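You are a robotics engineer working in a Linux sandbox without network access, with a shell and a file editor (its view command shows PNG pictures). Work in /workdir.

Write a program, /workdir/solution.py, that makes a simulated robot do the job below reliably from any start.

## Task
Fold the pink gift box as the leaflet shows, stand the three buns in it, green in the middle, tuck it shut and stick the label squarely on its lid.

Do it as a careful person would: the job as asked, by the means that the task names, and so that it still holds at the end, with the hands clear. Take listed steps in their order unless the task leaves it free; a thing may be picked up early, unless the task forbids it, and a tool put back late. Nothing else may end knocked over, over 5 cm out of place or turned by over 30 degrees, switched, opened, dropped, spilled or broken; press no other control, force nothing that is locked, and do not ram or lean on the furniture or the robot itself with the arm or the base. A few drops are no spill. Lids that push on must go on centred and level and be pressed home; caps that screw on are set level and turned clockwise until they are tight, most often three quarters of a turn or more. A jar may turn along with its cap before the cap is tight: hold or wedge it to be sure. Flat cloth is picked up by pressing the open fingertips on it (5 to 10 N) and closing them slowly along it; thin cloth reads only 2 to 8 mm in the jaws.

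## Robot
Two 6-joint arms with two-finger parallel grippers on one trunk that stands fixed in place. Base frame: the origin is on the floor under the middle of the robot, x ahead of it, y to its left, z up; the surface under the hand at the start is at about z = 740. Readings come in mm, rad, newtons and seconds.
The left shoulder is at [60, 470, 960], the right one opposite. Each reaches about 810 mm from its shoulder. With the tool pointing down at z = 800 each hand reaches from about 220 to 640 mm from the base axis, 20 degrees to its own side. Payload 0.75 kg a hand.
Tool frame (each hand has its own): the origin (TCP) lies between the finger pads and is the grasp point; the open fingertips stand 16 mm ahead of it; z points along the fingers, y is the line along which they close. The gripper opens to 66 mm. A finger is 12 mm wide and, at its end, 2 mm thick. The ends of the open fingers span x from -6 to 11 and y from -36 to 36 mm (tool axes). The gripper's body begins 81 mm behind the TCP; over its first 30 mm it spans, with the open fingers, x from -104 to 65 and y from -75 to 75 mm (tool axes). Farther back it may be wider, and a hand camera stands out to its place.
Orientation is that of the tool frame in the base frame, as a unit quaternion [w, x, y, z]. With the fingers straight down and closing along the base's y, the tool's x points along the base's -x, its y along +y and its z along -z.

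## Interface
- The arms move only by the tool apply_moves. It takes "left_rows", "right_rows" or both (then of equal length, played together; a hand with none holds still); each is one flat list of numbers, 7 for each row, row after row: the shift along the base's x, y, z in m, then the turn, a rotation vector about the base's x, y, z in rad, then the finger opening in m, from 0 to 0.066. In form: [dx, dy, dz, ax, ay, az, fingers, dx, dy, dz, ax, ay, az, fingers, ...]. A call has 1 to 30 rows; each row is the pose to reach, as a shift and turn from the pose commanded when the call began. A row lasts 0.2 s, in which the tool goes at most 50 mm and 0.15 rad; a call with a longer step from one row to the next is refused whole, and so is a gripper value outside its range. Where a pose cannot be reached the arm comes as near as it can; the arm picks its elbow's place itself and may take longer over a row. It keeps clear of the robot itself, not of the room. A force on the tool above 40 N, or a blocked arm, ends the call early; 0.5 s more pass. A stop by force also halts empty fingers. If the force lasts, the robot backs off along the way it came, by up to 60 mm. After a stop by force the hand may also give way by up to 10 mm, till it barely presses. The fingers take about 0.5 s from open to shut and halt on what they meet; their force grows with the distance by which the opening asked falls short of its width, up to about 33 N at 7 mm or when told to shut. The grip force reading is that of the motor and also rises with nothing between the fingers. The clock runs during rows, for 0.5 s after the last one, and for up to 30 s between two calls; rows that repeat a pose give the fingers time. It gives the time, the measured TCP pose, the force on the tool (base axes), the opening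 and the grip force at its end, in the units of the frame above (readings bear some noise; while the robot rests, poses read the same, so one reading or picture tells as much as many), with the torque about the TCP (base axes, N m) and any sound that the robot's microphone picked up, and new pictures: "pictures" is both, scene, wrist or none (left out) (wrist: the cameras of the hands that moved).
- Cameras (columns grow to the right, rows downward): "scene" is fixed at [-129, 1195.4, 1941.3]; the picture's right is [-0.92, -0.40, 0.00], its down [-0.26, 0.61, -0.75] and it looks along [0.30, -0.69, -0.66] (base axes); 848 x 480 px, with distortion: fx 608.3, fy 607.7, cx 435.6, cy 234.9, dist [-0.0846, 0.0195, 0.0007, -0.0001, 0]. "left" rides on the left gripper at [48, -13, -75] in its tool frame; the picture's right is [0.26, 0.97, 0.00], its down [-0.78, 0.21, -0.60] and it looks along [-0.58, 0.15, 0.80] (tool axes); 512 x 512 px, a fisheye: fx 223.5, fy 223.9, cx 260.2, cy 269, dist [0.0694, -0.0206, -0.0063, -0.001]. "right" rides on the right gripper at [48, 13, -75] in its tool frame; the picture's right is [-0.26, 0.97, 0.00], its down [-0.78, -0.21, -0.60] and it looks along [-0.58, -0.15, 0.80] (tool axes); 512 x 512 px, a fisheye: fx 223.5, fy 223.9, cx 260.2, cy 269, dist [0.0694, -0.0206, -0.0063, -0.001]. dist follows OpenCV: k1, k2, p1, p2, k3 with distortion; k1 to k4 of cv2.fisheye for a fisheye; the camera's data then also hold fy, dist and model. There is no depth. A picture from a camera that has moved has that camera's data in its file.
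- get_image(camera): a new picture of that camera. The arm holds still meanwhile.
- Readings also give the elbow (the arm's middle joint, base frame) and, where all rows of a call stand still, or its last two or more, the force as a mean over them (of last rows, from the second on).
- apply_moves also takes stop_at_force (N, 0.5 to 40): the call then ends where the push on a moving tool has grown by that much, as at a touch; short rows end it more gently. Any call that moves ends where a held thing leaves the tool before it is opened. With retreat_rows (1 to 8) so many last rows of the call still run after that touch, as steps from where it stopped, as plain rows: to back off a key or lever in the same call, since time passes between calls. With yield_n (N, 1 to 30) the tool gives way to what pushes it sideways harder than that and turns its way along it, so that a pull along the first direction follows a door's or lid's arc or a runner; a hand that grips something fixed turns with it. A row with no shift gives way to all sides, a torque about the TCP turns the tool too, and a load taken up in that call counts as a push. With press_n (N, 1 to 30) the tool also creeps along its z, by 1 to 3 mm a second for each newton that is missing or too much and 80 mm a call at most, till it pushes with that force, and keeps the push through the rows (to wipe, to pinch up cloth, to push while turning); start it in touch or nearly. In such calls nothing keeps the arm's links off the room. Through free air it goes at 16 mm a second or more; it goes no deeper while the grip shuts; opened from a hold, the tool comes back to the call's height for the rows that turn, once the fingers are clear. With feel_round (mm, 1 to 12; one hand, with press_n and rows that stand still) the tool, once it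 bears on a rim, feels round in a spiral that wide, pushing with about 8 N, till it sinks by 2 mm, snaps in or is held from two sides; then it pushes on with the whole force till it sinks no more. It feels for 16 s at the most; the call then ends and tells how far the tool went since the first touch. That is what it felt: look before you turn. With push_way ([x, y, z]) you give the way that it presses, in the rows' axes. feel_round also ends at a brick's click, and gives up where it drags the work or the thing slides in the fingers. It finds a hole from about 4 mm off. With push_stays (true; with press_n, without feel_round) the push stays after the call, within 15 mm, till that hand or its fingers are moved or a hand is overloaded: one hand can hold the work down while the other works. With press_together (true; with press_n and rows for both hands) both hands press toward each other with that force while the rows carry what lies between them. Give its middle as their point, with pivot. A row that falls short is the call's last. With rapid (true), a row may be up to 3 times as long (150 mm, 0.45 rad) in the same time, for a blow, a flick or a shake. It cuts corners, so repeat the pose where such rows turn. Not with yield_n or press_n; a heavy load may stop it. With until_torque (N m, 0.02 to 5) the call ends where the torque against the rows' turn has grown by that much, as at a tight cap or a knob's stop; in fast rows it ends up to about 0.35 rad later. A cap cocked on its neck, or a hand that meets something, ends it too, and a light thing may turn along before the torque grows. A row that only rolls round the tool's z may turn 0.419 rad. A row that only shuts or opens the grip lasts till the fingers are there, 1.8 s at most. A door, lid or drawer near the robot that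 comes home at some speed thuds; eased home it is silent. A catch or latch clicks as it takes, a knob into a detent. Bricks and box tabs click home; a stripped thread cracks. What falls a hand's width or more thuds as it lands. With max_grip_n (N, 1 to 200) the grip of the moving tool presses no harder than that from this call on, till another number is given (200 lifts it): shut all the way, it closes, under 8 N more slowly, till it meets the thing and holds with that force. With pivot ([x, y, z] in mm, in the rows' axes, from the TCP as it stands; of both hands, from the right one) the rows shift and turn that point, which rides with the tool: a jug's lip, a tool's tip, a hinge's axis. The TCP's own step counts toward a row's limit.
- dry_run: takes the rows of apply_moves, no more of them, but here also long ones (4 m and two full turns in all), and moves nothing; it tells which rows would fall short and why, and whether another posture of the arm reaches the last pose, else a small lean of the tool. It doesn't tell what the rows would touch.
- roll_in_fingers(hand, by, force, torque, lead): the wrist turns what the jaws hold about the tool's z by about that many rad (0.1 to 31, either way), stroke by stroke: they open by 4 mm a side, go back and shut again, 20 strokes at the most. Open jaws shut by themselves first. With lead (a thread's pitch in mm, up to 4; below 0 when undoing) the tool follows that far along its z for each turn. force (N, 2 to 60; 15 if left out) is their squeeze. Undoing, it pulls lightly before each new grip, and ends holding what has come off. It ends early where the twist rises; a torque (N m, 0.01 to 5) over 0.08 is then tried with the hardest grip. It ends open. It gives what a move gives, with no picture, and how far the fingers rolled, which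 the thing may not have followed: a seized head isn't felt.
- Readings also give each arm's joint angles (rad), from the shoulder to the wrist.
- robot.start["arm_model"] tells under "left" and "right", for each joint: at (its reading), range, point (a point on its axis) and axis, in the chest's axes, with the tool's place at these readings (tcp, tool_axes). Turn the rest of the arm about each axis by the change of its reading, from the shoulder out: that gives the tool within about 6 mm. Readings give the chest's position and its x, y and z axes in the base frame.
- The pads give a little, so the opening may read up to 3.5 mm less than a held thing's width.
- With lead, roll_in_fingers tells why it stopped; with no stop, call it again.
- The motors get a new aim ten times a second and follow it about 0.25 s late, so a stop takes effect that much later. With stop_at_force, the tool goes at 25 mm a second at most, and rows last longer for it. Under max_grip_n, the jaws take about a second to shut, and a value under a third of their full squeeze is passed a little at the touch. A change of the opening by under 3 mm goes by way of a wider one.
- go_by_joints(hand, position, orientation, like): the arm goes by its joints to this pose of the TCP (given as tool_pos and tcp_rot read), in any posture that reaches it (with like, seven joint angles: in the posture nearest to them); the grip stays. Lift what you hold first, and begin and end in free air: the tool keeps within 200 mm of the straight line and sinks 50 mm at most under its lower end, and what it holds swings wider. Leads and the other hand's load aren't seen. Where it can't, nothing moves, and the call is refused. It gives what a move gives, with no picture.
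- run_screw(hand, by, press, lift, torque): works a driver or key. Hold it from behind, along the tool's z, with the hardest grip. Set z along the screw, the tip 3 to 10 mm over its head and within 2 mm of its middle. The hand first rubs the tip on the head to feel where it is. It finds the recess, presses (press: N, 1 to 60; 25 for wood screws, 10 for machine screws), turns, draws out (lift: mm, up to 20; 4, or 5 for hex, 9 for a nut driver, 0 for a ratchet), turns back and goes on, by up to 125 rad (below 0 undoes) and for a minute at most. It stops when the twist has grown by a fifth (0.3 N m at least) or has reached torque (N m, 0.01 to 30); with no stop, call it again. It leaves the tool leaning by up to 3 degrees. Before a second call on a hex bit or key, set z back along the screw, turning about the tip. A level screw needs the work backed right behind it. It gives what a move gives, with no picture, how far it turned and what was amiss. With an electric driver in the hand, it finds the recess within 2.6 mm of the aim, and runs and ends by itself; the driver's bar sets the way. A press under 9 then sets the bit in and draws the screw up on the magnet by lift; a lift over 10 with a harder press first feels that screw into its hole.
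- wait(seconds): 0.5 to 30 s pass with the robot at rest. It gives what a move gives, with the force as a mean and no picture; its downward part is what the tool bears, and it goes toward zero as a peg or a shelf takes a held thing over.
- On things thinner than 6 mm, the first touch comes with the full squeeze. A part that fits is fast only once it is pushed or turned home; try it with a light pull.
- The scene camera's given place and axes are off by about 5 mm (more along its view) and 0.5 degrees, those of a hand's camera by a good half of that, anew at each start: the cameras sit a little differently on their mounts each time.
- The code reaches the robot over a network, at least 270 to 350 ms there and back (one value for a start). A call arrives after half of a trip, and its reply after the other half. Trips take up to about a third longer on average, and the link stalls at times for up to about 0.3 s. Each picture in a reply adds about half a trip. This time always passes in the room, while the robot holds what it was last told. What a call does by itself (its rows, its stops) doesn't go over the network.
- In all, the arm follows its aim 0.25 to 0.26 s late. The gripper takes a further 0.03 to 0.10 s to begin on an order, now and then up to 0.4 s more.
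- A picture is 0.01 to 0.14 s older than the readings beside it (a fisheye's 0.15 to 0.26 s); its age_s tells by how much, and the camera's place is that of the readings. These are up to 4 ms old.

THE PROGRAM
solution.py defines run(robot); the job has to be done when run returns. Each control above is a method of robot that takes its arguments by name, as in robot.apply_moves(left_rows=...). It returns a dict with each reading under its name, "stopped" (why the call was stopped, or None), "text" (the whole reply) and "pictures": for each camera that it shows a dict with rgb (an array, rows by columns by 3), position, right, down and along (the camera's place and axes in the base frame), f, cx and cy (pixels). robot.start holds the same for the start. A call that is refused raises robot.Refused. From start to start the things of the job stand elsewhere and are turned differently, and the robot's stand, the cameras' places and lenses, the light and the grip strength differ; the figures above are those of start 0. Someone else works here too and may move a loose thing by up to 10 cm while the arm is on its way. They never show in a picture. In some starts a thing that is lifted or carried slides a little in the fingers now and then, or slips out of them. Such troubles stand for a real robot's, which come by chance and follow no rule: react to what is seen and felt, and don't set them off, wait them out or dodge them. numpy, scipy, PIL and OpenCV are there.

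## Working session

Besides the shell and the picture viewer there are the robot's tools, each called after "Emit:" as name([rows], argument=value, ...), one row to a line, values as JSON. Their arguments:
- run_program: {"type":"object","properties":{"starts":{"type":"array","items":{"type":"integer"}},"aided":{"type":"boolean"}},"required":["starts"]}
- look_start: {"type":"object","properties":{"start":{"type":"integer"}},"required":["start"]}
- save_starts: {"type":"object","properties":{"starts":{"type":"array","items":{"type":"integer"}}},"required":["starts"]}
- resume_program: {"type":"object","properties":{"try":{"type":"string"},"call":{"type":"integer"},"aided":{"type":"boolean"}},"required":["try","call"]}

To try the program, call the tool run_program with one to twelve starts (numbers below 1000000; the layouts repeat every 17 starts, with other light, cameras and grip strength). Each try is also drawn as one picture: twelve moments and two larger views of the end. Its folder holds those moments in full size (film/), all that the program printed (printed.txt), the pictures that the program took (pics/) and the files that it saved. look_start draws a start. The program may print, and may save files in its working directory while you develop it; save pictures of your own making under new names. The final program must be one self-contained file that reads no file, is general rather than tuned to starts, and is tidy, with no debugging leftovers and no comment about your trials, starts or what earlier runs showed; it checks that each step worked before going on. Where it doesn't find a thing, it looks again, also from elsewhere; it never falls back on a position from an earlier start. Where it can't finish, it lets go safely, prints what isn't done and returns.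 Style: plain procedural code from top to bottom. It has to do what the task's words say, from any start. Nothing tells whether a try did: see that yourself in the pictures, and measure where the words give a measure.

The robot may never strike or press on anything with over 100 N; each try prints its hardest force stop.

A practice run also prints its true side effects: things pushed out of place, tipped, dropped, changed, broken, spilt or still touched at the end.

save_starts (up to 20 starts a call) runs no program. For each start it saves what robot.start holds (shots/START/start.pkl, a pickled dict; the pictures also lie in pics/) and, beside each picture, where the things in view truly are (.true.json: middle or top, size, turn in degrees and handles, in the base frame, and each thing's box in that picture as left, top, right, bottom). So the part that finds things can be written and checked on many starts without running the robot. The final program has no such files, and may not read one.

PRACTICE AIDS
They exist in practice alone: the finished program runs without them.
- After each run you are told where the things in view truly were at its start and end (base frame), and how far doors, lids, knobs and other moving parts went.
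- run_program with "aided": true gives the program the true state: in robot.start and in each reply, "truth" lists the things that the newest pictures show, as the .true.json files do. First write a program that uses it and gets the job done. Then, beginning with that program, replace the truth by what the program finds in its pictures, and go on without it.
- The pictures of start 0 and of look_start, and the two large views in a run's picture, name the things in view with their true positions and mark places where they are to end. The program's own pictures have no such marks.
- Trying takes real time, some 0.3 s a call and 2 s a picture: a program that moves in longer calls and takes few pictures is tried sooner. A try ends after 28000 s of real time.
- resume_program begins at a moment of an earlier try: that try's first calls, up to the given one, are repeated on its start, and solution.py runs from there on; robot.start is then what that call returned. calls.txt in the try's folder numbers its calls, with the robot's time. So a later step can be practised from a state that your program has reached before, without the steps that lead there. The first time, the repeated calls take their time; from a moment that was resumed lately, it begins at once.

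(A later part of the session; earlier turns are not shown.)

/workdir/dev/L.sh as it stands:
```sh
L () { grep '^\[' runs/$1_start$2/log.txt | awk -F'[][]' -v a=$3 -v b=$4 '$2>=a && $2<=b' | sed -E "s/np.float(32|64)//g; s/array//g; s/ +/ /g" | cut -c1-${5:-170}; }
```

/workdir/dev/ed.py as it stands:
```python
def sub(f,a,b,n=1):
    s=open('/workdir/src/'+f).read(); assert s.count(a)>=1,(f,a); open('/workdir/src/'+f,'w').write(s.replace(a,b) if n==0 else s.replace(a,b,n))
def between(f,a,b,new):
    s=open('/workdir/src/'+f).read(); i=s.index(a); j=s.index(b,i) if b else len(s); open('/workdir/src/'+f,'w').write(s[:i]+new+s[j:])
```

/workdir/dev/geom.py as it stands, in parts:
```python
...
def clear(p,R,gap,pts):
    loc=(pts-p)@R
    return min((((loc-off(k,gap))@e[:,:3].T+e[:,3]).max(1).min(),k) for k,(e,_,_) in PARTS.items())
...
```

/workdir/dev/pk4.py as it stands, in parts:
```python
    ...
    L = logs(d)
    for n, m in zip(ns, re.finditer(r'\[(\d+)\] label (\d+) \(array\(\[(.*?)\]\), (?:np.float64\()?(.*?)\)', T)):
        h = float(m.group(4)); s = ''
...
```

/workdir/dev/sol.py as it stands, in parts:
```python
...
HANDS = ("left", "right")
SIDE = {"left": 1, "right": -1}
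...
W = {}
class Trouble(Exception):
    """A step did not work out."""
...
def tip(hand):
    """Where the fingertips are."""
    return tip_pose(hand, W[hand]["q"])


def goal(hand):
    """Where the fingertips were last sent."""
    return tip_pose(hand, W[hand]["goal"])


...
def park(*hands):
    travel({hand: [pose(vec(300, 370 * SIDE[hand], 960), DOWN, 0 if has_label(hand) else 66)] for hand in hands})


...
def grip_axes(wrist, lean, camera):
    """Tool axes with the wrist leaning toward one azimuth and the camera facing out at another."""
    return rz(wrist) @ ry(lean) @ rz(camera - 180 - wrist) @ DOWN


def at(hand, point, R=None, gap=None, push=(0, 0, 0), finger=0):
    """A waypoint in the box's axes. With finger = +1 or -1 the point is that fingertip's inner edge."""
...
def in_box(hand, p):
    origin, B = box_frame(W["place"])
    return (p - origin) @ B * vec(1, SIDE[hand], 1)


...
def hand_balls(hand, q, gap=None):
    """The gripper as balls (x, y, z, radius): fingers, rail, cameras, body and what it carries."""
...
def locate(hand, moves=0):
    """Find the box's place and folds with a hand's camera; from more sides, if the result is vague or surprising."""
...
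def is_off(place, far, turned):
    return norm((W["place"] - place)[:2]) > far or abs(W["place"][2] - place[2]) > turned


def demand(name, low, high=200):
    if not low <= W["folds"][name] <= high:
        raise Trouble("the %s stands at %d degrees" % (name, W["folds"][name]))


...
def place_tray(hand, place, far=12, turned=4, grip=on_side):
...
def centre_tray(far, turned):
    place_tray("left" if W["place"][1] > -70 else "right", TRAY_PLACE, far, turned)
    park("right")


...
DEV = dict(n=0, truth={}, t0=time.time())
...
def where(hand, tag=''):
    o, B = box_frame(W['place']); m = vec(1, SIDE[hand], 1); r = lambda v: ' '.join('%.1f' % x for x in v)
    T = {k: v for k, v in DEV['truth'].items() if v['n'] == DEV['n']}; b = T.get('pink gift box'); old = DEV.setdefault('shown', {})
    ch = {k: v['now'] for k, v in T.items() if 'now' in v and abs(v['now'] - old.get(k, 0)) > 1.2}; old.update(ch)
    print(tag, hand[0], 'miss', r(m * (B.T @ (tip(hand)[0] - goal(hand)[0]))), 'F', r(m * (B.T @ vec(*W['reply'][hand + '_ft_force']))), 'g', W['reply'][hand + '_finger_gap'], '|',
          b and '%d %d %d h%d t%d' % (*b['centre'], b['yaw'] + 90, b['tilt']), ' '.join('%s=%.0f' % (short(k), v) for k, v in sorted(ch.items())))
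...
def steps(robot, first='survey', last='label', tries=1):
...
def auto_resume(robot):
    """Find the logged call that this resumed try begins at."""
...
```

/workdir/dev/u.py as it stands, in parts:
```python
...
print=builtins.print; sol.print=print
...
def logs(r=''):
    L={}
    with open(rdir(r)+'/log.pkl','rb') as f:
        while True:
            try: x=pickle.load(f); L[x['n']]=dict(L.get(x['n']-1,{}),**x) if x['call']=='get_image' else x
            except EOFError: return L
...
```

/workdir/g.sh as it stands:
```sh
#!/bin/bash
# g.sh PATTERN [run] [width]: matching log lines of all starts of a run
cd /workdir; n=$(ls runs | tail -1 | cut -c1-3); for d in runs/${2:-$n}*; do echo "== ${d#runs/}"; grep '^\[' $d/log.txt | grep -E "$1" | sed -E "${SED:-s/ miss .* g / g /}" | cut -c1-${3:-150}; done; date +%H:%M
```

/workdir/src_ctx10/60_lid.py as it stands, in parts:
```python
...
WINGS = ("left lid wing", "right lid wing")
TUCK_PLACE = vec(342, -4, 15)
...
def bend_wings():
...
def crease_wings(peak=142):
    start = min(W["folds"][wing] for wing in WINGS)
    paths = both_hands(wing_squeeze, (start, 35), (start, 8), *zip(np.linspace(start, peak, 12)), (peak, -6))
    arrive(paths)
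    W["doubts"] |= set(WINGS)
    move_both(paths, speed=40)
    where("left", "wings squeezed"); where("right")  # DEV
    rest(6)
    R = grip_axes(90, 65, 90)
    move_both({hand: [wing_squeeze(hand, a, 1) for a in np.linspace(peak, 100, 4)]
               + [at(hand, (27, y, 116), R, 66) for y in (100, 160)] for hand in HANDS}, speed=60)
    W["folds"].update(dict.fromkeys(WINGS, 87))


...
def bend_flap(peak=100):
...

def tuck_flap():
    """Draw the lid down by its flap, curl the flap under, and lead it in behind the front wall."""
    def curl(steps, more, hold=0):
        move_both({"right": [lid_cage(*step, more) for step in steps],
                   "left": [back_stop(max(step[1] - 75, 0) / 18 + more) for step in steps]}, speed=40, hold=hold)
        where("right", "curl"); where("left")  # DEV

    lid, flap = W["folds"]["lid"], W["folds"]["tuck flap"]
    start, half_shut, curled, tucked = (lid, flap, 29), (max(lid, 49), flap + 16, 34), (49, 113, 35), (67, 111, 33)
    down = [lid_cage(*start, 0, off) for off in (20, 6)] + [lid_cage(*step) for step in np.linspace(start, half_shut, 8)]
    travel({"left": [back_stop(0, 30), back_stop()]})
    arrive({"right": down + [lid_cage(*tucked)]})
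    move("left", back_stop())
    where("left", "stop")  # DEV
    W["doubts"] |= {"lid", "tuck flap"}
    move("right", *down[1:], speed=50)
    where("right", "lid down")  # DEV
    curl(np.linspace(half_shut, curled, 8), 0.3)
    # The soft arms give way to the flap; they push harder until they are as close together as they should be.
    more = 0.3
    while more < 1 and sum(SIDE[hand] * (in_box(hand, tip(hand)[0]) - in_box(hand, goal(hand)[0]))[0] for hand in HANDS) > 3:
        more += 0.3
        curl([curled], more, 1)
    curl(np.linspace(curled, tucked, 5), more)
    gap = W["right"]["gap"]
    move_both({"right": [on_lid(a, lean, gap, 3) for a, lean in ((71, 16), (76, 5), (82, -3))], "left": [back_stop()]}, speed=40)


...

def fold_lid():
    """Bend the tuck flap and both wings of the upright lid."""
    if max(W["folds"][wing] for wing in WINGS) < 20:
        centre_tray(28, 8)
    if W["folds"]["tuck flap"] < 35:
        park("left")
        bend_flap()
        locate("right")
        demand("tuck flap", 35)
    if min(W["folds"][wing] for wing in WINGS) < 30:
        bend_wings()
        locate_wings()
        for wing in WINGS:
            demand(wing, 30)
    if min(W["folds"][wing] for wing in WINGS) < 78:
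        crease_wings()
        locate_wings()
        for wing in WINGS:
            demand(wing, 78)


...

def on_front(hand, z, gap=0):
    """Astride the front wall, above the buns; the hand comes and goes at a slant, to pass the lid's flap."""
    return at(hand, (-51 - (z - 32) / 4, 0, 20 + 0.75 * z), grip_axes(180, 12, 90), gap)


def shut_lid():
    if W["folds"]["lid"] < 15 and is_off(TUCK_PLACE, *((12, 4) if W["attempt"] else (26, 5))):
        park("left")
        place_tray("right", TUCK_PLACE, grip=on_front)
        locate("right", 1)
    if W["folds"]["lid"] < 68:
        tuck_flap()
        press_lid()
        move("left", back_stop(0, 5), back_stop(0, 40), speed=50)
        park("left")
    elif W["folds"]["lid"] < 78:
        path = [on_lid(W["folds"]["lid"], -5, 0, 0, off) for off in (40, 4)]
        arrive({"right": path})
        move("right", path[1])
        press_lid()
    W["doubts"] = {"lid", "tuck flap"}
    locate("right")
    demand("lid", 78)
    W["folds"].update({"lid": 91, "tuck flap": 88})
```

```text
truly, parts that move: pink gift box right front ear turns from 90 (shut) to 0 (open) degrees: -0 at the start, -26.9 to 140.4 on the way, 89.4 at the end; pink gift box right outer wall turns from 90 (shut) to 0 (open) degrees: -0 at the start, -0.4 to 93.1 on the way, 89.5 at the end; pink gift box right wall top turns from 90 (shut) to 0 (open) degrees: -0 at the start, -0 to 86.8 on the way, 85.5 at the end; pink gift box right inner wall turns from 90 (shut) to 0 (open) degrees: -0 at the start, -0.1 to 109.2 on the way, 93.8 at the end; pink gift box right back ear turns from 90 (shut) to 0 (open) degrees: 0 at the start, -1.3 to 136.2 on the way, 89.5 at the end; pink gift box front wall turns from 90 (shut) to 0 (open) degrees: 0 at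 the start, 0 to 147.9 on the way, 84.6 at the end; pink gift box left inner wall turns from 90 (shut) to 0 (open) degrees: -0 at the start, -0 to 109.2 on the way, 91.6 at the end; pink gift box left wall top turns from 90 (shut) to 0 (open) degrees: -0 at the start, -0 to 96.9 on the way, 87.7 at the end

start 62: the program ran to its end; ended at 1107 s after 444 calls; force stops 0; side effects: none; picture: runs/077_start62/film.png
truly, at the start (base frame, mm): pink gift box middle [353.0, -25.0, 741.0], turned -116.0 degrees; purple cased bun middle [320.0, 222.0, 759.0], turned -67.0 degrees; green cased bun middle [539.0, 208.0, 759.0], turned -63.0 degrees; purple cased bun middle [427.0, 380.0, 759.0], turned 7.0 degrees; order label middle [294.0, -323.0, 815.0], turned -107.0 degrees; pink gift box right outer wall middle [295.0, -144.0, 741.0], turned to -0.0 degrees (shut 90.0, open 0.0); pink gift box back wall middle [425.0, -60.0, 741.0], turned to -0.0 degrees (shut 90.0, open 0.0); pink gift box right back ear middle [371.0, -169.0, 741.0], turned to 0.0 degrees (shut 90.0, open 0.0); pink gift box right wall top middle [281.0, -173.0, 741.0], turned to -0.0 degrees (shut 90.0, open 0.0); pink gift box front wall middle [280.0, 10.0, 741.0], turned to 0.0 degrees (shut 90.0, open 0.0); pink gift box right front ear middle [228.0, -100.0, 741.0], turned to -0.0 degrees (shut 90.0, open 0.0); pink gift box right inner wall middle [267.0, -201.0, 741.0], turned to -0.0 degrees (shut 90.0, open 0.0); pink gift box right lid wing middle [447.0, -196.0, 741.0], turned to 0.0 degrees (shut 90.0, open 0.0); pink gift box lid middle [496.0, -94.0, 741.0], turned to -0.0 degrees (shut 90.0, open 0.0); pink gift box left back ear middle [477.0, 51.0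, 741.0], turned to 0.0 degrees (shut 90.0, open 0.0); pink gift box left outer wall middle [410.0, 94.0, 741.0], turned to -0.0 degrees (shut 90.0, open 0.0)
truly, at the end (base frame, mm): order label middle [353.0, -24.0, 799.0], turned -75.0 degrees; label feeder middle [340.0, -338.0, 777.0], turned -107.0 degrees; pink gift box left wall top middle [311.0, 111.0, 800.0], turned to 88.2 degrees (shut 90.0, open 0.0); pink gift box left outer wall middle [310.0, 114.0, 771.0], turned to 89.5 degrees (shut 90.0, open 0.0); pink gift box left inner wall middle [312.0, 107.0, 772.0], turned to 91.1 degrees (shut 90.0, open 0.0); pink gift box left lid wing middle [314.0, 104.0, 776.0], turned to 89.8 degrees (shut 90.0, open 0.0); pink gift box left front ear middle [280.0, 103.0, 771.0], turned to 89.4 degrees (shut 90.0, open 0.0); pink gift box right wall top middle [364.0, -82.0, 800.0], turned to 89.4 degrees (shut 90.0, open 0.0); pink gift box right front ear middle [333.0, -91.0, 771.0], turned to 89.4 degrees (shut 90.0, open 0.0); pink gift box right outer wall middle [365.0, -85.0, 771.0], turned to 89.5 degrees (shut 90.0, open 0.0); pink gift box right inner wall middle [363.0, -79.0, 771.0], turned to 89.9 degrees (shut 90.0, open 0.0); pink gift box right lid wing middle [363.0, -74.0, 776.0], turned to 88.9 degrees (shut 90.0, open 0.0); pink gift box lid middle [338.0, 15.0, 797.0], turned to 91.5 degrees (shut 90.0, open 0.0); pink gift box back wall middle [386.0, 28.0, 771.0], turned to 91.2 degrees (shut 90.0, open 0.0); pink gift box tuck flap middle [290.0, 2.0, 769.0], turned to 87.9 degrees (shut 90.0, open 0.0); pink gift box front wall middle [285.0, 0.0, 770.0], turned to 84.4 degrees (shut 90.0, open 0.0)
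truly, parts that move: pink gift box right outer wall turns from 90 (shut) to 0 (open) degrees: -0 at the start, -1.2 to 92.9 on the way, 89.5 at the end; pink gift box back wall turns from 90 (shut) to 0 (open) degrees: -0 at the start, -0.1 to 143.5 on the way, 91.2 at the end; pink gift box right back ear turns from 90 (shut) to 0 (open) degrees: 0 at the start, -4.7 to 134.6 on the way, 89.4 at the end; pink gift box right wall top turns from 90 (shut) to 0 (open) degrees: -0 at the start, -0.2 to 98 on the way, 89.4 at the end; pink gift box front wall turns from 90 (shut) to 0 (open) degrees: 0 at the start, 0 to 149.4 on the way, 84.4 at the end; pink gift box right front ear turns from 90 (shut) to 0 (open) degrees: -0 at the start, -31.6 to 142.7 on the way, 89.4 at the end; pink gift box right inner wall turns from 90 (shut) to 0 (open) degrees: -0 at the start, -0 to 105.5 on the way, 89.9 at the end; pink gift box right lid wing turns from 90 (shut) to 0 (open) degrees: 0 at the start, -0.3 to 151.1 on the way, 88.9 at the end
```

```bash
cd /workdir && ./g.sh 'Trouble|wrist off|NOT DONE|\] end ' 077 110 | sed -E 's/np.float64//; s/array//'; n=$(grep "MARK buns" runs/077_start55/log.txt | sed -E 's/^\[([0-9]+).*/\1/'); . dev/L.sh; L 077 55 $n $((n+75)) 160
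```

```text
== 077_start46
[415] end [(([  2.4, -41.3,  59. ]), (-0.11555103773445197), 3, [797.0, 801.0])]
== 077_start47
[397] end [(([  3.2, -41.2,  59. ]), (-0.8565187196551456), 3, [797.0, 801.0])]
== 077_start48
[418] end [(([  2.3, -39.6,  59. ]), (-0.8565187196551456), 3, [797.0, 801.0])]
== 077_start49
[15] Trouble: a bun is no longer where it was
[397] end [(([  1.5, -41.3,  59. ]), (-1.3941762802921573), 3, [797.0, 801.0])]
== 077_start50
[430] end [(([  2.6, -42.1,  59. ]), (-0.8565187196551456), 3, [797.0, 801.0])]
== 077_start51
[425] end [(([ -0.9, -39.2,  59. ]), (-0.781478371761807), 3, [797.0, 801.0])]
== 077_start52
[420] end [(([  0.3, -42.5,  59. ]), (-0.781478371761807), 3, [797.0, 801.0])]
== 077_start53
[422] end [(([  2.2, -40.5,  59. ]), (0.1434812803448544), 3, [797.0, 801.0])]
== 077_start54
[286] Trouble: the arm stopped: stopped in row 7 (left hand): the held thing left the tool; the commanded pose
[429] end [(([  2.6, -40.2,  59. ]), (-0.003690287145165172), 3, [797.0, 801.0])]
== 077_start55
[379] Trouble: the lid stands at 2 degrees
[393] Trouble: the arm stopped: row 3 (row 3: the arm would meet the robot's body; short by 8.0 mm and 0.0 rad
[440] Trouble: the lid stands at -4 degrees
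[452] Trouble: the arm stopped: row 21 (row 21: the arm would meet the robot's body; short by 12.0 mm and 0.05
[464] Trouble: the arm stopped: row 21 (row 21: the arm would meet the robot's body; short by 15.0 mm and 0.05
[476] Trouble: the arm stopped: row 21 (row 21: the arm would meet the robot's body; short by 11.0 mm and 0.03
[488] Trouble: the arm stopped: row 21 (row 21: the arm would meet the robot's body; short by 17.0 mm and 0.07
[500] Trouble: the arm stopped: row 21 (row 21: the arm would meet the robot's body; short by 12.0 mm and 0.05
[500] NOT DONE tuck
== 077_start56
[410] end [(([  3.8, -39.3,  59. ]), (-0.25443667752255195), 3, [797.0, 801.0])]
== 077_start62
[48] Trouble: a bun is no longer where it was
[437] end [(([  2.7, -40.9,  59. ]), (-0.11555103773445197), 3, [797.0, 801.0])]
11:33
[316] boxed [('purple', ([ 5.2, -59.6, 2.9]), (0.75)), ('purple', ([ 7.1, 58.3, 2.9]), (0.8)), ('green', ([2.1, 0.9, 2.9]), (0.83))]
[316] buns [('p', 8, 58, 22, 0), ('g', 3, 1, 22, 0), ('p', 5, -60, 22, 0)]
[316] MARK buns call 316 t 836.9 real 1041
[321] see a 1 q0.45 [324 4 14] err [-0.2 5.3 -0.9] s2.8 
[322] flap pinched r miss -0.1 -1.8 1.9 F -3.5 1.3 0.2 g 1.9 | 329 -3 742 h15 t0 L=3
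[323] flap bent r miss 0.2 -2.0 -0.2 F -2.0 0.2 9.5 g 1.9 | 344 0 741 h15 t0 L=7 TF=96
[325] see r 1 q0.80 [335 3 15] err [0.7 4.4 0.3] s2.2 TF=49/50~1
[328] see r 2 q0.86 [335 -1 15] err [0.9 0.5 0.2] s0.5 TF=49/50~1
[331] wings pinched l miss 1.2 0.8 -0.9 F -0.8 4.8 1.5 g 1.9 | 342 -3 741 h15 t0 L=2
[331] r miss 1.1 1.3 0.5 F -2.9 1.9 1.0 g 1.9 | 342 -3 741 h15 t0 
[333] wings bent l miss 1.1 0.5 -1.4 F 0.4 4.1 0.5 g 1.9 | 345 0 742 h15 t0 LLW=88 RLW=87
[333] r miss 1.0 -1.9 0.2 F -2.5 2.2 1.6 g 1.9 | 345 0 742 h15 t0 
[336] see l 1 q0.84 [336 -2 15] err [-0.8 -2.2 -0.2] s0.6 LLW=46/48~1 LIW=90/96~0
[338] see r 1 q0.83 [336 2 16] err [-1.5 1. 0.7] s0.6 LIW=90/96~0 RLW=47/48~1
[340] see a 1 q0.87 [339 3 16] err [2. 1.9 1. ] s1.5 LIW=90/96~2
[341] wings squeezed l miss -9.1 -5.6 1.4 F -3.3 2.4 0.6 g 26.4 | 339 -32 741 h22 t0 LLW=137 L=-1 RLW=146 TF=50
[341] r miss -5.1 -10.5 2.3 F -2.1 1.6 0.7 g 25.1 | 339 -32 741 h22 t0 
[345] see l 1 q0.83 [343 -46 20] err [ 0.8 -1.8 -0.2] s0.7 LLW=93/74~15 RLW=87/80~3
[347] see l 2 q0.87 [343 -46 20] err [ 0.9 -1.4 -0.2] s0.7 LLW=104/74~11 RLW=87/80~3
[349] see l 3 q0.83 [341 -44 20] err [-0.8 0. -0.1] s0.5 LLW=80/74~5 RLW=87/80~3
[351] see r 1 q0.83 [343 -44 21] err [1. 0.8 0.4] s0.6 LLW=80/74~3 RLW=83/80~1
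[351] MARK lid call 351 t 953.2 real 1161
[358] see r 1 q0.81 [348 -5 15] err [-0.3 1.3 0.3] s0.5 LLW=80/74~3 LIW=90/96~0
[360] see r 1 q0.85 [348 -6 15] err [0.3 0.6 0.6] s0.6 LLW=80/74~3
[365] stop l miss 1.2 -1.7 -1.8 F 1.7 -2.8 0.1 g 0.0 | 355 -8 741 h15 t0 FW=83 LLW=74 RLW=80
[366] lid down r miss 8.4 -0.4 10.8 F 4.9 -1.2 10.3 g 54.9 | 343 -12 741 h14 t0 BW=91 LIW=87 LLW=72 LWT=92 L=24 TF=101
[367] curl r miss 10.5 3.5 8.8 F 4.1 -1.6 4.9 g 38.8 | 332 -17 741 h13 t0 FW=84 LIW=86 LLW=71 L=14 TF=133
[367] l miss -14.6 -4.4 -1.9 F 2.9 -3.3 -2.0 g 0.0 | 332 -17 741 h13 t0 
[368] apply_moves {'stopped': 'stopped in row 1 (right hand): the held thing left the tool; the commanded pose is now the measured one', 'stopped in row 1 (righ
[369] curl r miss 10.2 10.0 1.6 F 0.3 0.7 5.5 g 43.1 | 322 -21 741 h13 t0 L=20 TF=82
[369] l miss -15.5 -3.8 -1.6 F -0.2 -1.4 0.6 g 0.0 | 322 -21 741 h13 t0 
[371] shut r miss 7.2 -0.5 9.1 F 0.0 0.2 17.5 g 42.5 | 296 -20 743 h14 t2 L=-5 TF=104
[377] see r 1 q0.57 [309 -38 15] err [ 29.5 -13.9 0.2] s6.9 L=28/-1~4 TF=25/50~14 LLW=80/71~3
[377] tight travel right ((-3.621653308949261), (0, 0, 40)) -7.641546598767464 32.78094702615662
[379] see r 2 q0.81 [278 -24 15] err [-0.8 0.7 0.2] s0.6 L=2/1~3 TF=51/56~1 LLW=80/71~3
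[379] Trouble: the lid stands at 2 degrees
[387] see l 1 q0.72 [279 -25 15] err [-0.2 -0.6 -0.3] s0.7 LLW=80/71~3
[389] see l 2 q0.77 [279 -25 15] err [-0. -0.4 -0.2] s0.6 LLW=80/71~3
[390] tight travel right ((-9.985767245615477), (0, 0, 0)) 124.00000000000045 -11.980030448484968
```

```bash
cd /workdir && . dev/L.sh; L 077 55 390 456 230 | sed -E 's/ miss .* g / g /' | cut -c1-200; cd dev; cat > /tmp/q.py <<'E'
from u import *
L=logs('077_start55')
for n in (390,391,392,393,451,452):
    x=L[n]; W.clear(); W.update(x['W']); W.update(x['arms'],place=x['place'],reply=x)
    b=hand_balls('right',W['right']['goal']); k=np.argmin(np.maximum(b[:,0]-185,b[:,2]-835)-b[:,3])
    print(n,x['place'].round(),goal('right')[0].round(),k,b[k].round(), b[np.argmin(b[:,0]-b[:,3])].round(), x['right_elbow'], W['right']['goal'].round(2).tolist())
E
PYTHONPATH=. python3 /tmp/q.py
```

```text
[390] tight travel right ((-9.985767245615477), (0, 0, 0)) 124.00000000000045 -11.980030448484968
[393] apply_moves {'right hand out of reach, approached as far as the arm can': "row 3 (row 3: the arm would meet the robot's body; short by 8.0 mm and 0.0 rad)"}
[393] Trouble: the arm stopped: row 3 (row 3: the arm would meet the robot's body; short by 8.0 mm and 0.0 rad)
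[401] see r 1 q0.86 [280 -24 15] err [0.5 0.2 0.3] s0.6 LLW=80/71~3
[403] see r 2 q0.87 [280 -24 15] err [0.5 0.1 0.2] s0.5 
[404] tight travel right ((-10.354387706778642), (0, 0, 40)) 85.01677639943148 -11.269019556659458
[410] see r 1 q0.60 [325 -20 4] err [ 2.2 -1.7 -0.2] s1.0 LLW=80/71~3
[410] tight travel right ((0.005898611833146106), (0, 0, 0)) -1.384187776503289 44.79016945916617
[412] see r 2 q0.74 [325 -18 5] err [ 1.8 -0.1 0.1] s0.4 LLW=80/71~3
[418] see r 1 q0.82 [346 -4 15] err [0.1 1. 0.1] s0.5 LLW=80/71~3
[420] see r 1 q0.83 [347 -5 15] err [ 0.6 -0.1 0.3] s0.6 LLW=80/71~3
[425] stop l g 0.0 | 353 -8 741 h14 t0 L=1 TF=56
[426] lid down r g 55.2 | 330 -13 741 h13 t0 L=14 TF=106
[427] apply_moves {'stopped': 'stopped in row 8 (right hand): the held thing left the tool; the commanded pose is now the measured one', 'stopped in row 8 (right hand)': 'the held thing left the tool;
[428] apply_moves {'stopped': 'stopped in row 1 (right hand): the held thing left the tool; the commanded pose is now the measured one', 'stopped in row 1 (right hand)': 'the held thing left the tool;
[429] curl r g 38.8 | 318 -21 741 h14 t0 L=9 TF=73
[429] l g 0.0 | 318 -21 741 h14 t0 
[430] curl r g 42.8 | 316 -21 741 h14 t0 L=17 TF=89
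[430] l g 0.0 | 316 -21 741 h14 t0 
[432] shut r g 43.1 | 290 -20 745 h17 t4 L=-4 TF=103
[438] see r 1 q0.57 [309 -33 15] err [36.9 -9.5 0.2] s5.6 L=23/-2~3 TF=44/52~15 LLW=80/70~3
[440] see r 2 q0.69 [272 -22 15] err [-0.3 0.9 0.2] s0.8 L=-4/-0~3 TF=57/56~2 LLW=80/70~3
[440] Trouble: the lid stands at -4 degrees
[448] see l 1 q0.71 [271 -25 14] err [-0.8 -1.2 -0.3] s0.8 LLW=80/70~3
[450] see l 2 q0.77 [272 -24 14] err [-0.5 -0.8 -0.2] s0.7 LLW=80/70~3
[451] tight travel right ((-12.23393997366145), (0, 0, 0)) 124.00000000000045 -16.21989111044536
[452] apply_moves {'right hand out of reach, approached as far as the arm can': "row 21 (row 21: the arm would meet the robot's body; short by 12.0 mm and 0.052 rad)"}
[452] Trouble: the arm stopped: row 21 (row 21: the arm would meet the robot's body; short by 12.0 mm and 0.052 rad)Traceback (most recent call last):
  File "/tmp/q.py", line 1, in <module>
    from u import *
  File "/workdir/dev/u.py", line 3, in <module>
    from sol import *
  File "/workdir/dev/sol.py", line 3, in <module>
    import cv2
ModuleNotFoundError: No module named 'cv2'
```

```bash
cd /workdir && for d in runs/071* runs/074* runs/077*; do a=$(grep -h "wings squeezed" $d/log.txt | head -1 | sed -E 's/.*\| ([-0-9]+ [-0-9]+) 74. (h[0-9]+).*LLW=([0-9]+).*RLW=([0-9]+).*/\1 \2 \3 \4/'); b=$(grep -h -B3 "MARK lid" $d/log.txt | grep "see l" | tail -1 | grep -o "LLW=[0-9/~]*"); c=$(grep -h -B1 "MARK lid" $d/log.txt | grep -o "RLW=[0-9/~]*"); e=$(grep -h "lid down" $d/log.txt | head -1 | sed -E 's/.*miss (.*) F .* (L=[0-9]+).*/\1 \2/');  f=$(grep -h "curl r" $d/log.txt | head -1 | sed -E 's/.*miss (.*) F .*/\1/'); g=$(grep -h -A1 "curl r" $d/log.txt | sed -n 2p | sed -E 's/.*miss ([-0-9.]+) .*/\1/'); echo "${d: -2} $a ${b#LLW=} ${c#RLW=} | $e | $f | $g"; done
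```

```text
19 342 11 h15 152 151 92/90~1 92/89~1 | -1.4 0.1 1.9 L=45 | 0.7 -0.7 1.2 | 0.7
20 337 12 h14 152 151 90/90~1 92/89~1 | -5.2 -1.4 1.1 L=46 | -2.4 -0.7 0.7 | -0.1
21 344 -7 h16 147 152 90/87~2 92/90~1 | -6.0 -1.4 -0.6 L=46 | -0.1 0.3 1.1 | -0.9
22 325 -9 h16 145 153 88/85~1 92/90~1 | -2.3 -0.5 1.0 L=46 | 0.2 -0.3 2.0 | -0.9
23 338 5 h16 152 151 90/90~1 93/90~2 | -3.1 -1.3 0.9 L=46 | 2.3 -0.5 2.7 | -1.5
24 339 -3 h17 150 152 87/87~1 92/90~1 | -4.2 -1.6 0.8 L=46 | 1.7 0.6 2.3 | -0.3
25 342 4 h16 150 149 88/88~1 92/89~1 | -2.7 -2.1 0.8 L=45 | -0.0 -0.7 2.4 | -1.4
27 341 11 h17 152 152 88/88~1 93/90~1 | -4.0 -1.2 -0.0 L=47 | 0.1 -0.6 1.4 | -0.3
28 348 4 h16 148 152 88/89~1 92/90~1 | -3.4 -1.8 1.1 L=46 | -1.5 -1.5 -0.1 | -0.9
30 327 6 h15 152 151 91/90~1 91/89~1 | -4.9 -1.3 -1.9 L=47 | -1.2 -1.1 0.9 | -0.3
32 344 -7 h17 150 148 90/87~2 89/87~1 | -3.4 -0.3 2.3 L=46 | 0.4 1.0 1.8 | -0.7
33 339 -1 h16 149 154 87/88~1 92/89~1 | -2.9 -1.2 1.6 L=43 | 0.2 0.2 1.5 | -1.3
34 343 12 h14 152 151 92/89~1 92/90~1 | -2.6 -1.4 3.5 L=45 | -1.2 -0.7 1.6 | 0.5
35 350 0 h13 150 152 92/89~2 92/90~1 | -4.1 -2.7 1.3 L=47 | -0.8 -0.7 2.3 | -0.4
36 345 2 h15 146 152 90/87~2 93/90~1 | -4.1 -1.7 0.5 L=48 | -0.5 -0.8 1.1 | 1.2
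37 353 9 h14 152 151 92/90~1 92/90~1 |  |  | 
38 338 4 h16 152 152 90/90~1 92/90~1 | -3.5 -2.7 2.2 L=45 | -1.6 -0.9 0.3 | -1.1
39 339 -11 h17 145 150 88/85~1 92/90~1 | -0.9 -1.3 2.6 L=45 | 0.3 -0.3 2.4 | -0.3
40 335 6 h12 153 148 90/90~1 90/88~1 | -5.5 -1.4 0.8 L=47 | 1.5 -0.6 1.5 | 0.4
41 335 2 h15 152 152 91/88~1 93/90~1 | -3.1 -2.2 1.4 L=44 | -0.0 -0.8 1.2 | -0.5
42    |  |  | 
43 342 -15 h16 150 152 87/87~1 89/86~1 | -1.6 -1.0 2.9 L=45 | -0.3 -1.1 2.5 | -1.3
44 339 11 h17 151 155 92/89~2 93/90~1 | -2.3 -1.2 0.0 L=44 | 0.9 -0.9 1.1 | -0.9
45 330 3 h14 149 152 91/88~1 92/90~1 | -3.5 0.1 0.5 L=46 | 0.8 -0.1 1.2 | -0.5
46 339 2 h15 147 152 90/87~1 91/89~1 | -3.7 -1.4 0.7 L=47 | -0.8 -0.1 0.0 | -0.3
47 334 4 h15 152 150 93/90~1 91/89~1 | -2.3 -0.6 1.8 L=46 | -1.1 -0.6 0.8 | -0.6
48 345 16 h15 155 151 92/90~1 90/88~1 | -3.1 -0.6 0.8 L=47 | -0.2 -0.9 1.1 | 1.0
49 339 -6 h18 162 152 88/89~1 92/90~1 | -4.1 -2.9 0.1 L=46 | 0.7 -0.1 1.5 | 0.1
50 335 2 h16 154 153 89/89~1 92/89~1 | -1.9 -0.3 0.1 L=46 | 0.2 0.0 1.2 | -0.9
51 339 9 h15 152 149 90/90~1 91/88~1 | -3.2 -1.4 2.4 L=47 | -1.5 -1.1 1.0 | 0.3
52 342 -6 h15 148 152 90/87~2 92/90~1 | -1.9 -0.8 0.6 L=46 | 4.0 -0.2 2.4 | -1.8
53 340 -3 h16 148 152 90/88~2 93/90~1 | -2.7 -1.0 2.4 L=45 | 0.4 -0.3 1.9 | 0.3
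54 337 3 h14 150 148 92/89~2 91/90~1 | -5.1 -2.6 -0.8 L=47 | -0.2 -1.1 1.5 | -0.8
55 339 -32 h22 137 146 80/74~5 83/80~1 | 8.4 -0.4 10.8 L=24 | 10.5 3.5 8.8 | -14.6
56 336 -3 h15 151 153 92/89~1 92/90~1 | -4.1 -1.8 0.2 L=46 | -0.8 -0.4 -0.3 | -0.1
62 342 9 h15 152 148 90/90~1 89/86~1 | -2.6 -2.0 2.7 L=45 | -1.3 -1.0 1.4 | -0.8
```

```bash
cd /workdir && cat > /tmp/p.py <<'E'
import sys; sys.path.insert(0,'/workdir/dev')
from ed import *
between('60_lid.py','def fold_lid():','    if W["folds"]["lid"] < 68:','''def on_front(hand, z, gap=0):
    """Astride the front wall, above the buns, and slanting away from the lid as far as the robot's trunk allows."""
    lean = np.interp(W["place"][0], (270, 310), (5, 12))
    return at(hand, (-51 - (z - 32) * lean / 48, 0, 20 + 0.75 * z), grip_axes(180, lean, 90), gap)


def centre_for_lid():
    """Bring the box back to where both hands reach its upright lid; bent wings bar the side walls."""
    if max(W["folds"][wing] for wing in WINGS) < 20:
        centre_tray(28, 8)
    elif is_off(TUCK_PLACE, *((12, 4) if W["attempt"] else (26, 5))):
        park("left")
        place_tray("right", TUCK_PLACE, grip=on_front)
        locate("right", 1)


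def demand_wings(low):
    for hand in HANDS:
        W["doubts"] = {hand + " lid wing"}
        locate(hand, 1)
    for wing in WINGS:
        demand(wing, low)


def fold_lid(square=85):
    """Bend the tuck flap and both wings of the upright lid."""
    centre_for_lid()
    if W["folds"]["tuck flap"] < 35:
        park("left")
        bend_flap()
        locate("right")
        demand("tuck flap", 35)
    if min(W["folds"][wing] for wing in WINGS) < 30:
        bend_wings()
        demand_wings(30)
    if min(W["folds"][wing] for wing in WINGS) < square:
        crease_wings()
        demand_wings(85 - W["attempt"])


def shut_lid():
    if W["folds"]["lid"] < 15:
        if W["attempt"]:
            fold_lid(95)
        centre_for_lid()
''')
sub('60_lid.py','''    where("right", "lid down")  # DEV
''','''    where("right", "lid down")  # DEV
    if lag("right") @ (1, 0, 1) > 12:
        raise Trouble("the lid does not come down")
''')
sub('60_lid.py','sum(SIDE[hand] * (in_box(hand, tip(hand)[0]) - in_box(hand, goal(hand)[0]))[0] for hand in HANDS) > 3','lag("left")[0] - lag("right")[0] > 3')
sub('60_lid.py','''def tuck_flap():''','''def lag(hand):
    return in_box(hand, tip(hand)[0]) - in_box(hand, goal(hand)[0])


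def tuck_flap():''')
sub('60_lid.py','    start = min(W["folds"][wing] for wing in WINGS)\n','    start = min(75, *[W["folds"][wing] for wing in WINGS])\n')
E
python3 /tmp/p.py; echo 077 > dev/from.txt; cat > dev/e42.py <<'E'
def dev(robot):
    auto_resume(robot)
    steps(robot, 'tuck', 'tuck', 2)
E
./b.sh e42.py; sed -n '358,362p' runs/077_start55/calls.txt | cut -c1-100
```

```text
358 968.8 s get_image
359 972.7 s apply_moves
360 973.0 s get_image
361 980.5 s apply_moves
362 985.0 s apply_moves
```

Emit:
resume_program(try="077_start55", call=360, aided=true)

```text
start 55: the program ran to its end; ended at 1261 s after 103 calls; force stops 0; side effects: none; picture: runs/078_start55/film.png
truly, at the start (base frame, mm): pink gift box middle [341.0, 26.0, 741.0], turned -123.0 degrees; purple cased bun middle [258.0, 278.0, 759.0], turned -66.0 degrees; green cased bun middle [381.0, 345.0, 759.0], turned -43.0 degrees; purple cased bun middle [499.0, 321.0, 759.0], turned 49.0 degrees; order label middle [452.0, -350.0, 815.0], turned -93.0 degrees; pink gift box right outer wall middle [268.0, -85.0, 741.0], turned to -0.0 degrees (shut 90.0, open 0.0); pink gift box left inner wall middle [449.0, 190.0, 741.0], turned to -0.0 degrees (shut 90.0, open 0.0); pink gift box right wall top middle [250.0, -112.0, 741.0], turned to -0.0 degrees (shut 90.0, open 0.0); pink gift box right back ear middle [339.0, -120.0, 741.0], turned to 0.0 degrees (shut 90.0, open 0.0); pink gift box right front ear middle [207.0, -33.0, 741.0], turned to -0.0 degrees (shut 90.0, open 0.0); pink gift box right inner wall middle [233.0, -138.0, 741.0], turned to 0.0 degrees (shut 90.0, open 0.0); pink gift box left wall top middle [431.0, 164.0, 741.0], turned to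 -0.0 degrees (shut 90.0, open 0.0); pink gift box left front ear middle [342.0, 172.0, 741.0], turned to -0.0 degrees (shut 90.0, open 0.0); pink gift box back wall middle [408.0, -18.0, 741.0], turned to -0.0 degrees (shut 90.0, open 0.0); pink gift box front wall middle [274.0, 70.0, 741.0], turned to 0.0 degrees (shut 90.0, open 0.0); pink gift box left outer wall middle [413.0, 137.0, 741.0], turned to -0.0 degrees (shut 90.0, open 0.0)
truly, at the end (base frame, mm): pink gift box middle [303.0, 134.0, 741.0], turned -92.0 degrees; purple cased bun middle [325.0, 195.0, 762.0], turned 72.0 degrees; green cased bun middle [312.0, 131.0, 762.0], turned -57.0 degrees; purple cased bun middle [313.0, 68.0, 762.0], turned 38.0 degrees; order label middle [452.0, -350.0, 815.0], turned -93.0 degrees; pink gift box left lid wing middle [327.0, 235.0, 844.0], turned to 63.0 degrees (shut 90.0, open 0.0); pink gift box left wall top middle [307.0, 234.0, 799.0], turned to 94.8 degrees (shut 90.0, open 0.0); pink gift box left outer wall middle [307.0, 237.0, 771.0], turned to 89.5 degrees (shut 90.0, open 0.0); pink gift box tuck flap middle [305.0, 134.0, 903.0], turned to 60.4 degrees (shut 90.0, open 0.0); pink gift box left front ear middle [276.0, 235.0, 771.0], turned to 89.4 degrees (shut 90.0, open 0.0); pink gift box left inner wall middle [307.0, 230.0, 771.0], turned to 84.5 degrees (shut 90.0, open 0.0); pink gift box lid middle [341.0, 132.0, 848.0], turned to 12.3 degrees (shut 90.0, open 0.0); label feeder middle [500.0, -352.0, 777.0], turned -93.0 degrees; pink gift box front wall middle [249.0, 136.0, 770.0], turned to 84.8 degrees (shut 90.0, open 0.0); pink gift box back wall middle [354.0, 132.0, 771.0], turned to 91.3 degrees (shut 90.0, open 0.0);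 pink gift box right lid wing middle [317.0, 38.0, 843.0], turned to 80.1 degrees (shut 90.0, open 0.0)
truly, parts that move: pink gift box right outer wall turns from 90 (shut) to 0 (open) degrees: -0 at the start, -0.7 to 93.7 on the way, 89.5 at the end; pink gift box left inner wall turns from 90 (shut) to 0 (open) degrees: -0 at the start, -0 to 99.1 on the way, 84.5 at the end; pink gift box right wall top turns from 90 (shut) to 0 (open) degrees: -0 at the start, -0 to 97.9 on the way, 88.9 at the end; pink gift box right back ear turns from 90 (shut) to 0 (open) degrees: 0 at the start, -7.1 to 131 on the way, 89.4 at the end; pink gift box right front ear turns from 90 (shut) to 0 (open) degrees: -0 at the start, -28.4 to 140.8 on the way, 89.4 at the end; pink gift box right inner wall turns from 90 (shut) to 0 (open) degrees: 0 at the start, -0.1 to 101.5 on the way, 90.4 at the end; pink gift box left wall top turns from 90 (shut) to 0 (open) degrees: -0 at the start, -0 to 95.2 on the way, 94.8 at the end; pink gift box left front ear turns from 90 (shut) to 0 (open) degrees: -0 at the start, -28.4 to 145.2 on the way, 89.4 at the end
NOT DONE tuck
```

```bash
cd /workdir && grep '^\[' runs/078*/log.txt | cut -c1-150 | head -50
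```

```text
[359] resumed 077_start55 359
[363] see a 1 q0.78 [349  -9  15] err [ 1.3 -2.3  0.9] s3.5 LLW=80/74~2 LIW=90/96~2
[364] stop l miss 1.7 -1.8 -1.2 F 1.9 -1.2 0.6 g 0.0 | 355 -8 741 h15 t0 BW=88 FW=83 LBE=89 LIW=96 LLW=74 LOW=90 LWT=84 RBE=89 RLW=80 TF=50
[365] lid down r miss 9.0 0.5 11.1 F 4.8 -0.1 10.3 g 54.9 | 343 -12 741 h15 t0 BW=91 LIW=88 LWT=92 L=24 RWT=88 TF=101
[365] Trouble: the lid does not come down
[374] see l 1 q0.76 [319 -15  14] err [-0.7 -0.9 -0.3] s0.7 L=15/11~3 TF=63/60~14 LLW=80/69~3
[376] see l 2 q0.80 [320 -15  14] err [-0.5 -0.8 -0.1] s0.7 L=15/11~2 TF=53/60~12 LLW=80/69~3
[378] see l 3 q0.79 [320 -15  15] err [-0.  -0.4  0.1] s0.4 L=17/11~2 TF=55/60~2 LLW=81/69~2
[382] see a 1 q0.85 [315 -16  14] err [-4.9 -1.7 -0.1] s2.8 LLW=81/69~2
[383] stop l miss -0.4 -1.1 2.1 F 1.9 -1.6 1.5 g 0.0 | 328 -16 741 h15 t0 FW=84 LFE=89 LIW=86 LLW=69 LWT=94 L=11 TF=60
[384] lid down r miss 6.3 -1.4 11.8 F 4.1 -2.6 7.9 g 48.0 | 312 -19 741 h13 t0 LIW=84 LLW=67 LWT=95 L=26 RWT=89 TF=107
[384] Trouble: the lid does not come down
[393] see r 1 q0.73 [295 -21  11] err [ 1.9  0.  -0.8] s0.9 L=17/12~3 TF=81/60~4 LLW=80/63~3
[395] see r 2 q0.72 [295 -21  11] err [ 1.7  0.2 -0.6] s0.8 L=14/12~2 TF=122/60~5
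[396] tight travel right (np.float64(3.8730073766813575), (0, 0, 40)) 82.30613582092258 -4.139919004078024
[398] see a 1 q0.25 [287 -21   2] err [  1.6 -84.6   0.5] s13.9 TF=122/60~2
[398] Trouble: the box has moved
[406] see l 1 q0.67 [286  64   2] err [0.4 0.9 0.2] s0.8 BW=86/91~2 TF=122/60~3 LLW=80/63~3 LIW=90/84~0
[408] see l 2 q0.64 [286  64   2] err [0.4 0.3 0.2] s0.7 TF=122/60~3 LLW=80/63~3 LIW=90/84~0
[409] tight travel right (np.float64(-1.5812844068371135), (0, 0, 0)) 124.00000000000045 -3.6396718074186367
[411] see a 1 q0.28 [292  77  -1] err [ -3.5 -58.6   1.2] s12.6 TF=122/60~2 LLW=80/63~2
[411] Trouble: the box has moved
[419] see l 1 q0.75 [297 136  -2] err [ 1.4  0.2 -0. ] s0.6 TF=122/60~3 LLW=80/63~3 LIW=90/84~0
[421] see l 2 q0.79 [296 136  -2] err [1.3 0.2 0. ] s0.5 TF=122/60~3 LLW=80/63~3 LIW=90/84~0
[422] Trouble: the right hand cannot work at [234. 138. 828.]
[430] see l 1 q0.75 [296 135  -3] err [ 1.  -1.  -0.2] s0.6 TF=122/60~3 LLW=80/63~2 LIW=90/84~0
[432] see l 2 q0.77 [296 135  -3] err [ 0.9 -0.6 -0.2] s0.6 TF=122/60~3 LLW=80/63~2 LIW=90/84~0
[433] Trouble: the right hand cannot work at [234. 138. 828.]
[441] see l 1 q0.74 [296 135  -2] err [ 1.  -1.1 -0.1] s0.6 TF=122/60~3 LLW=80/63~3 LIW=90/84~0
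[443] see l 2 q0.77 [296 135  -3] err [ 0.9 -0.9 -0.3] s0.6 TF=122/60~3 LLW=80/63~3 LIW=90/84~0
[444] Trouble: the right hand cannot work at [234. 138. 828.]
[452] see l 1 q0.77 [296 134  -2] err [ 1.  -1.2 -0. ] s0.6 TF=122/60~3 LLW=80/63~2 LIW=90/84~0
[454] see l 2 q0.79 [296 135  -3] err [ 0.9 -1.1 -0.1] s0.6 TF=122/60~3 LLW=80/63~3 LIW=90/84~0
[455] Trouble: the right hand cannot work at [234. 137. 828.]
[455] NOT DONE tuck
[462] final l miss -1.0 -0.7 1.5 F 0.3 1.1 -0.6 g 66.0 | 303 134 741 h-2 t0 BW=91 FW=85 LFE=89 LIW=84 LLW=63 LOW=90 LWT=95 L=12 RLW=80 TF=60
[462] real 1163
```

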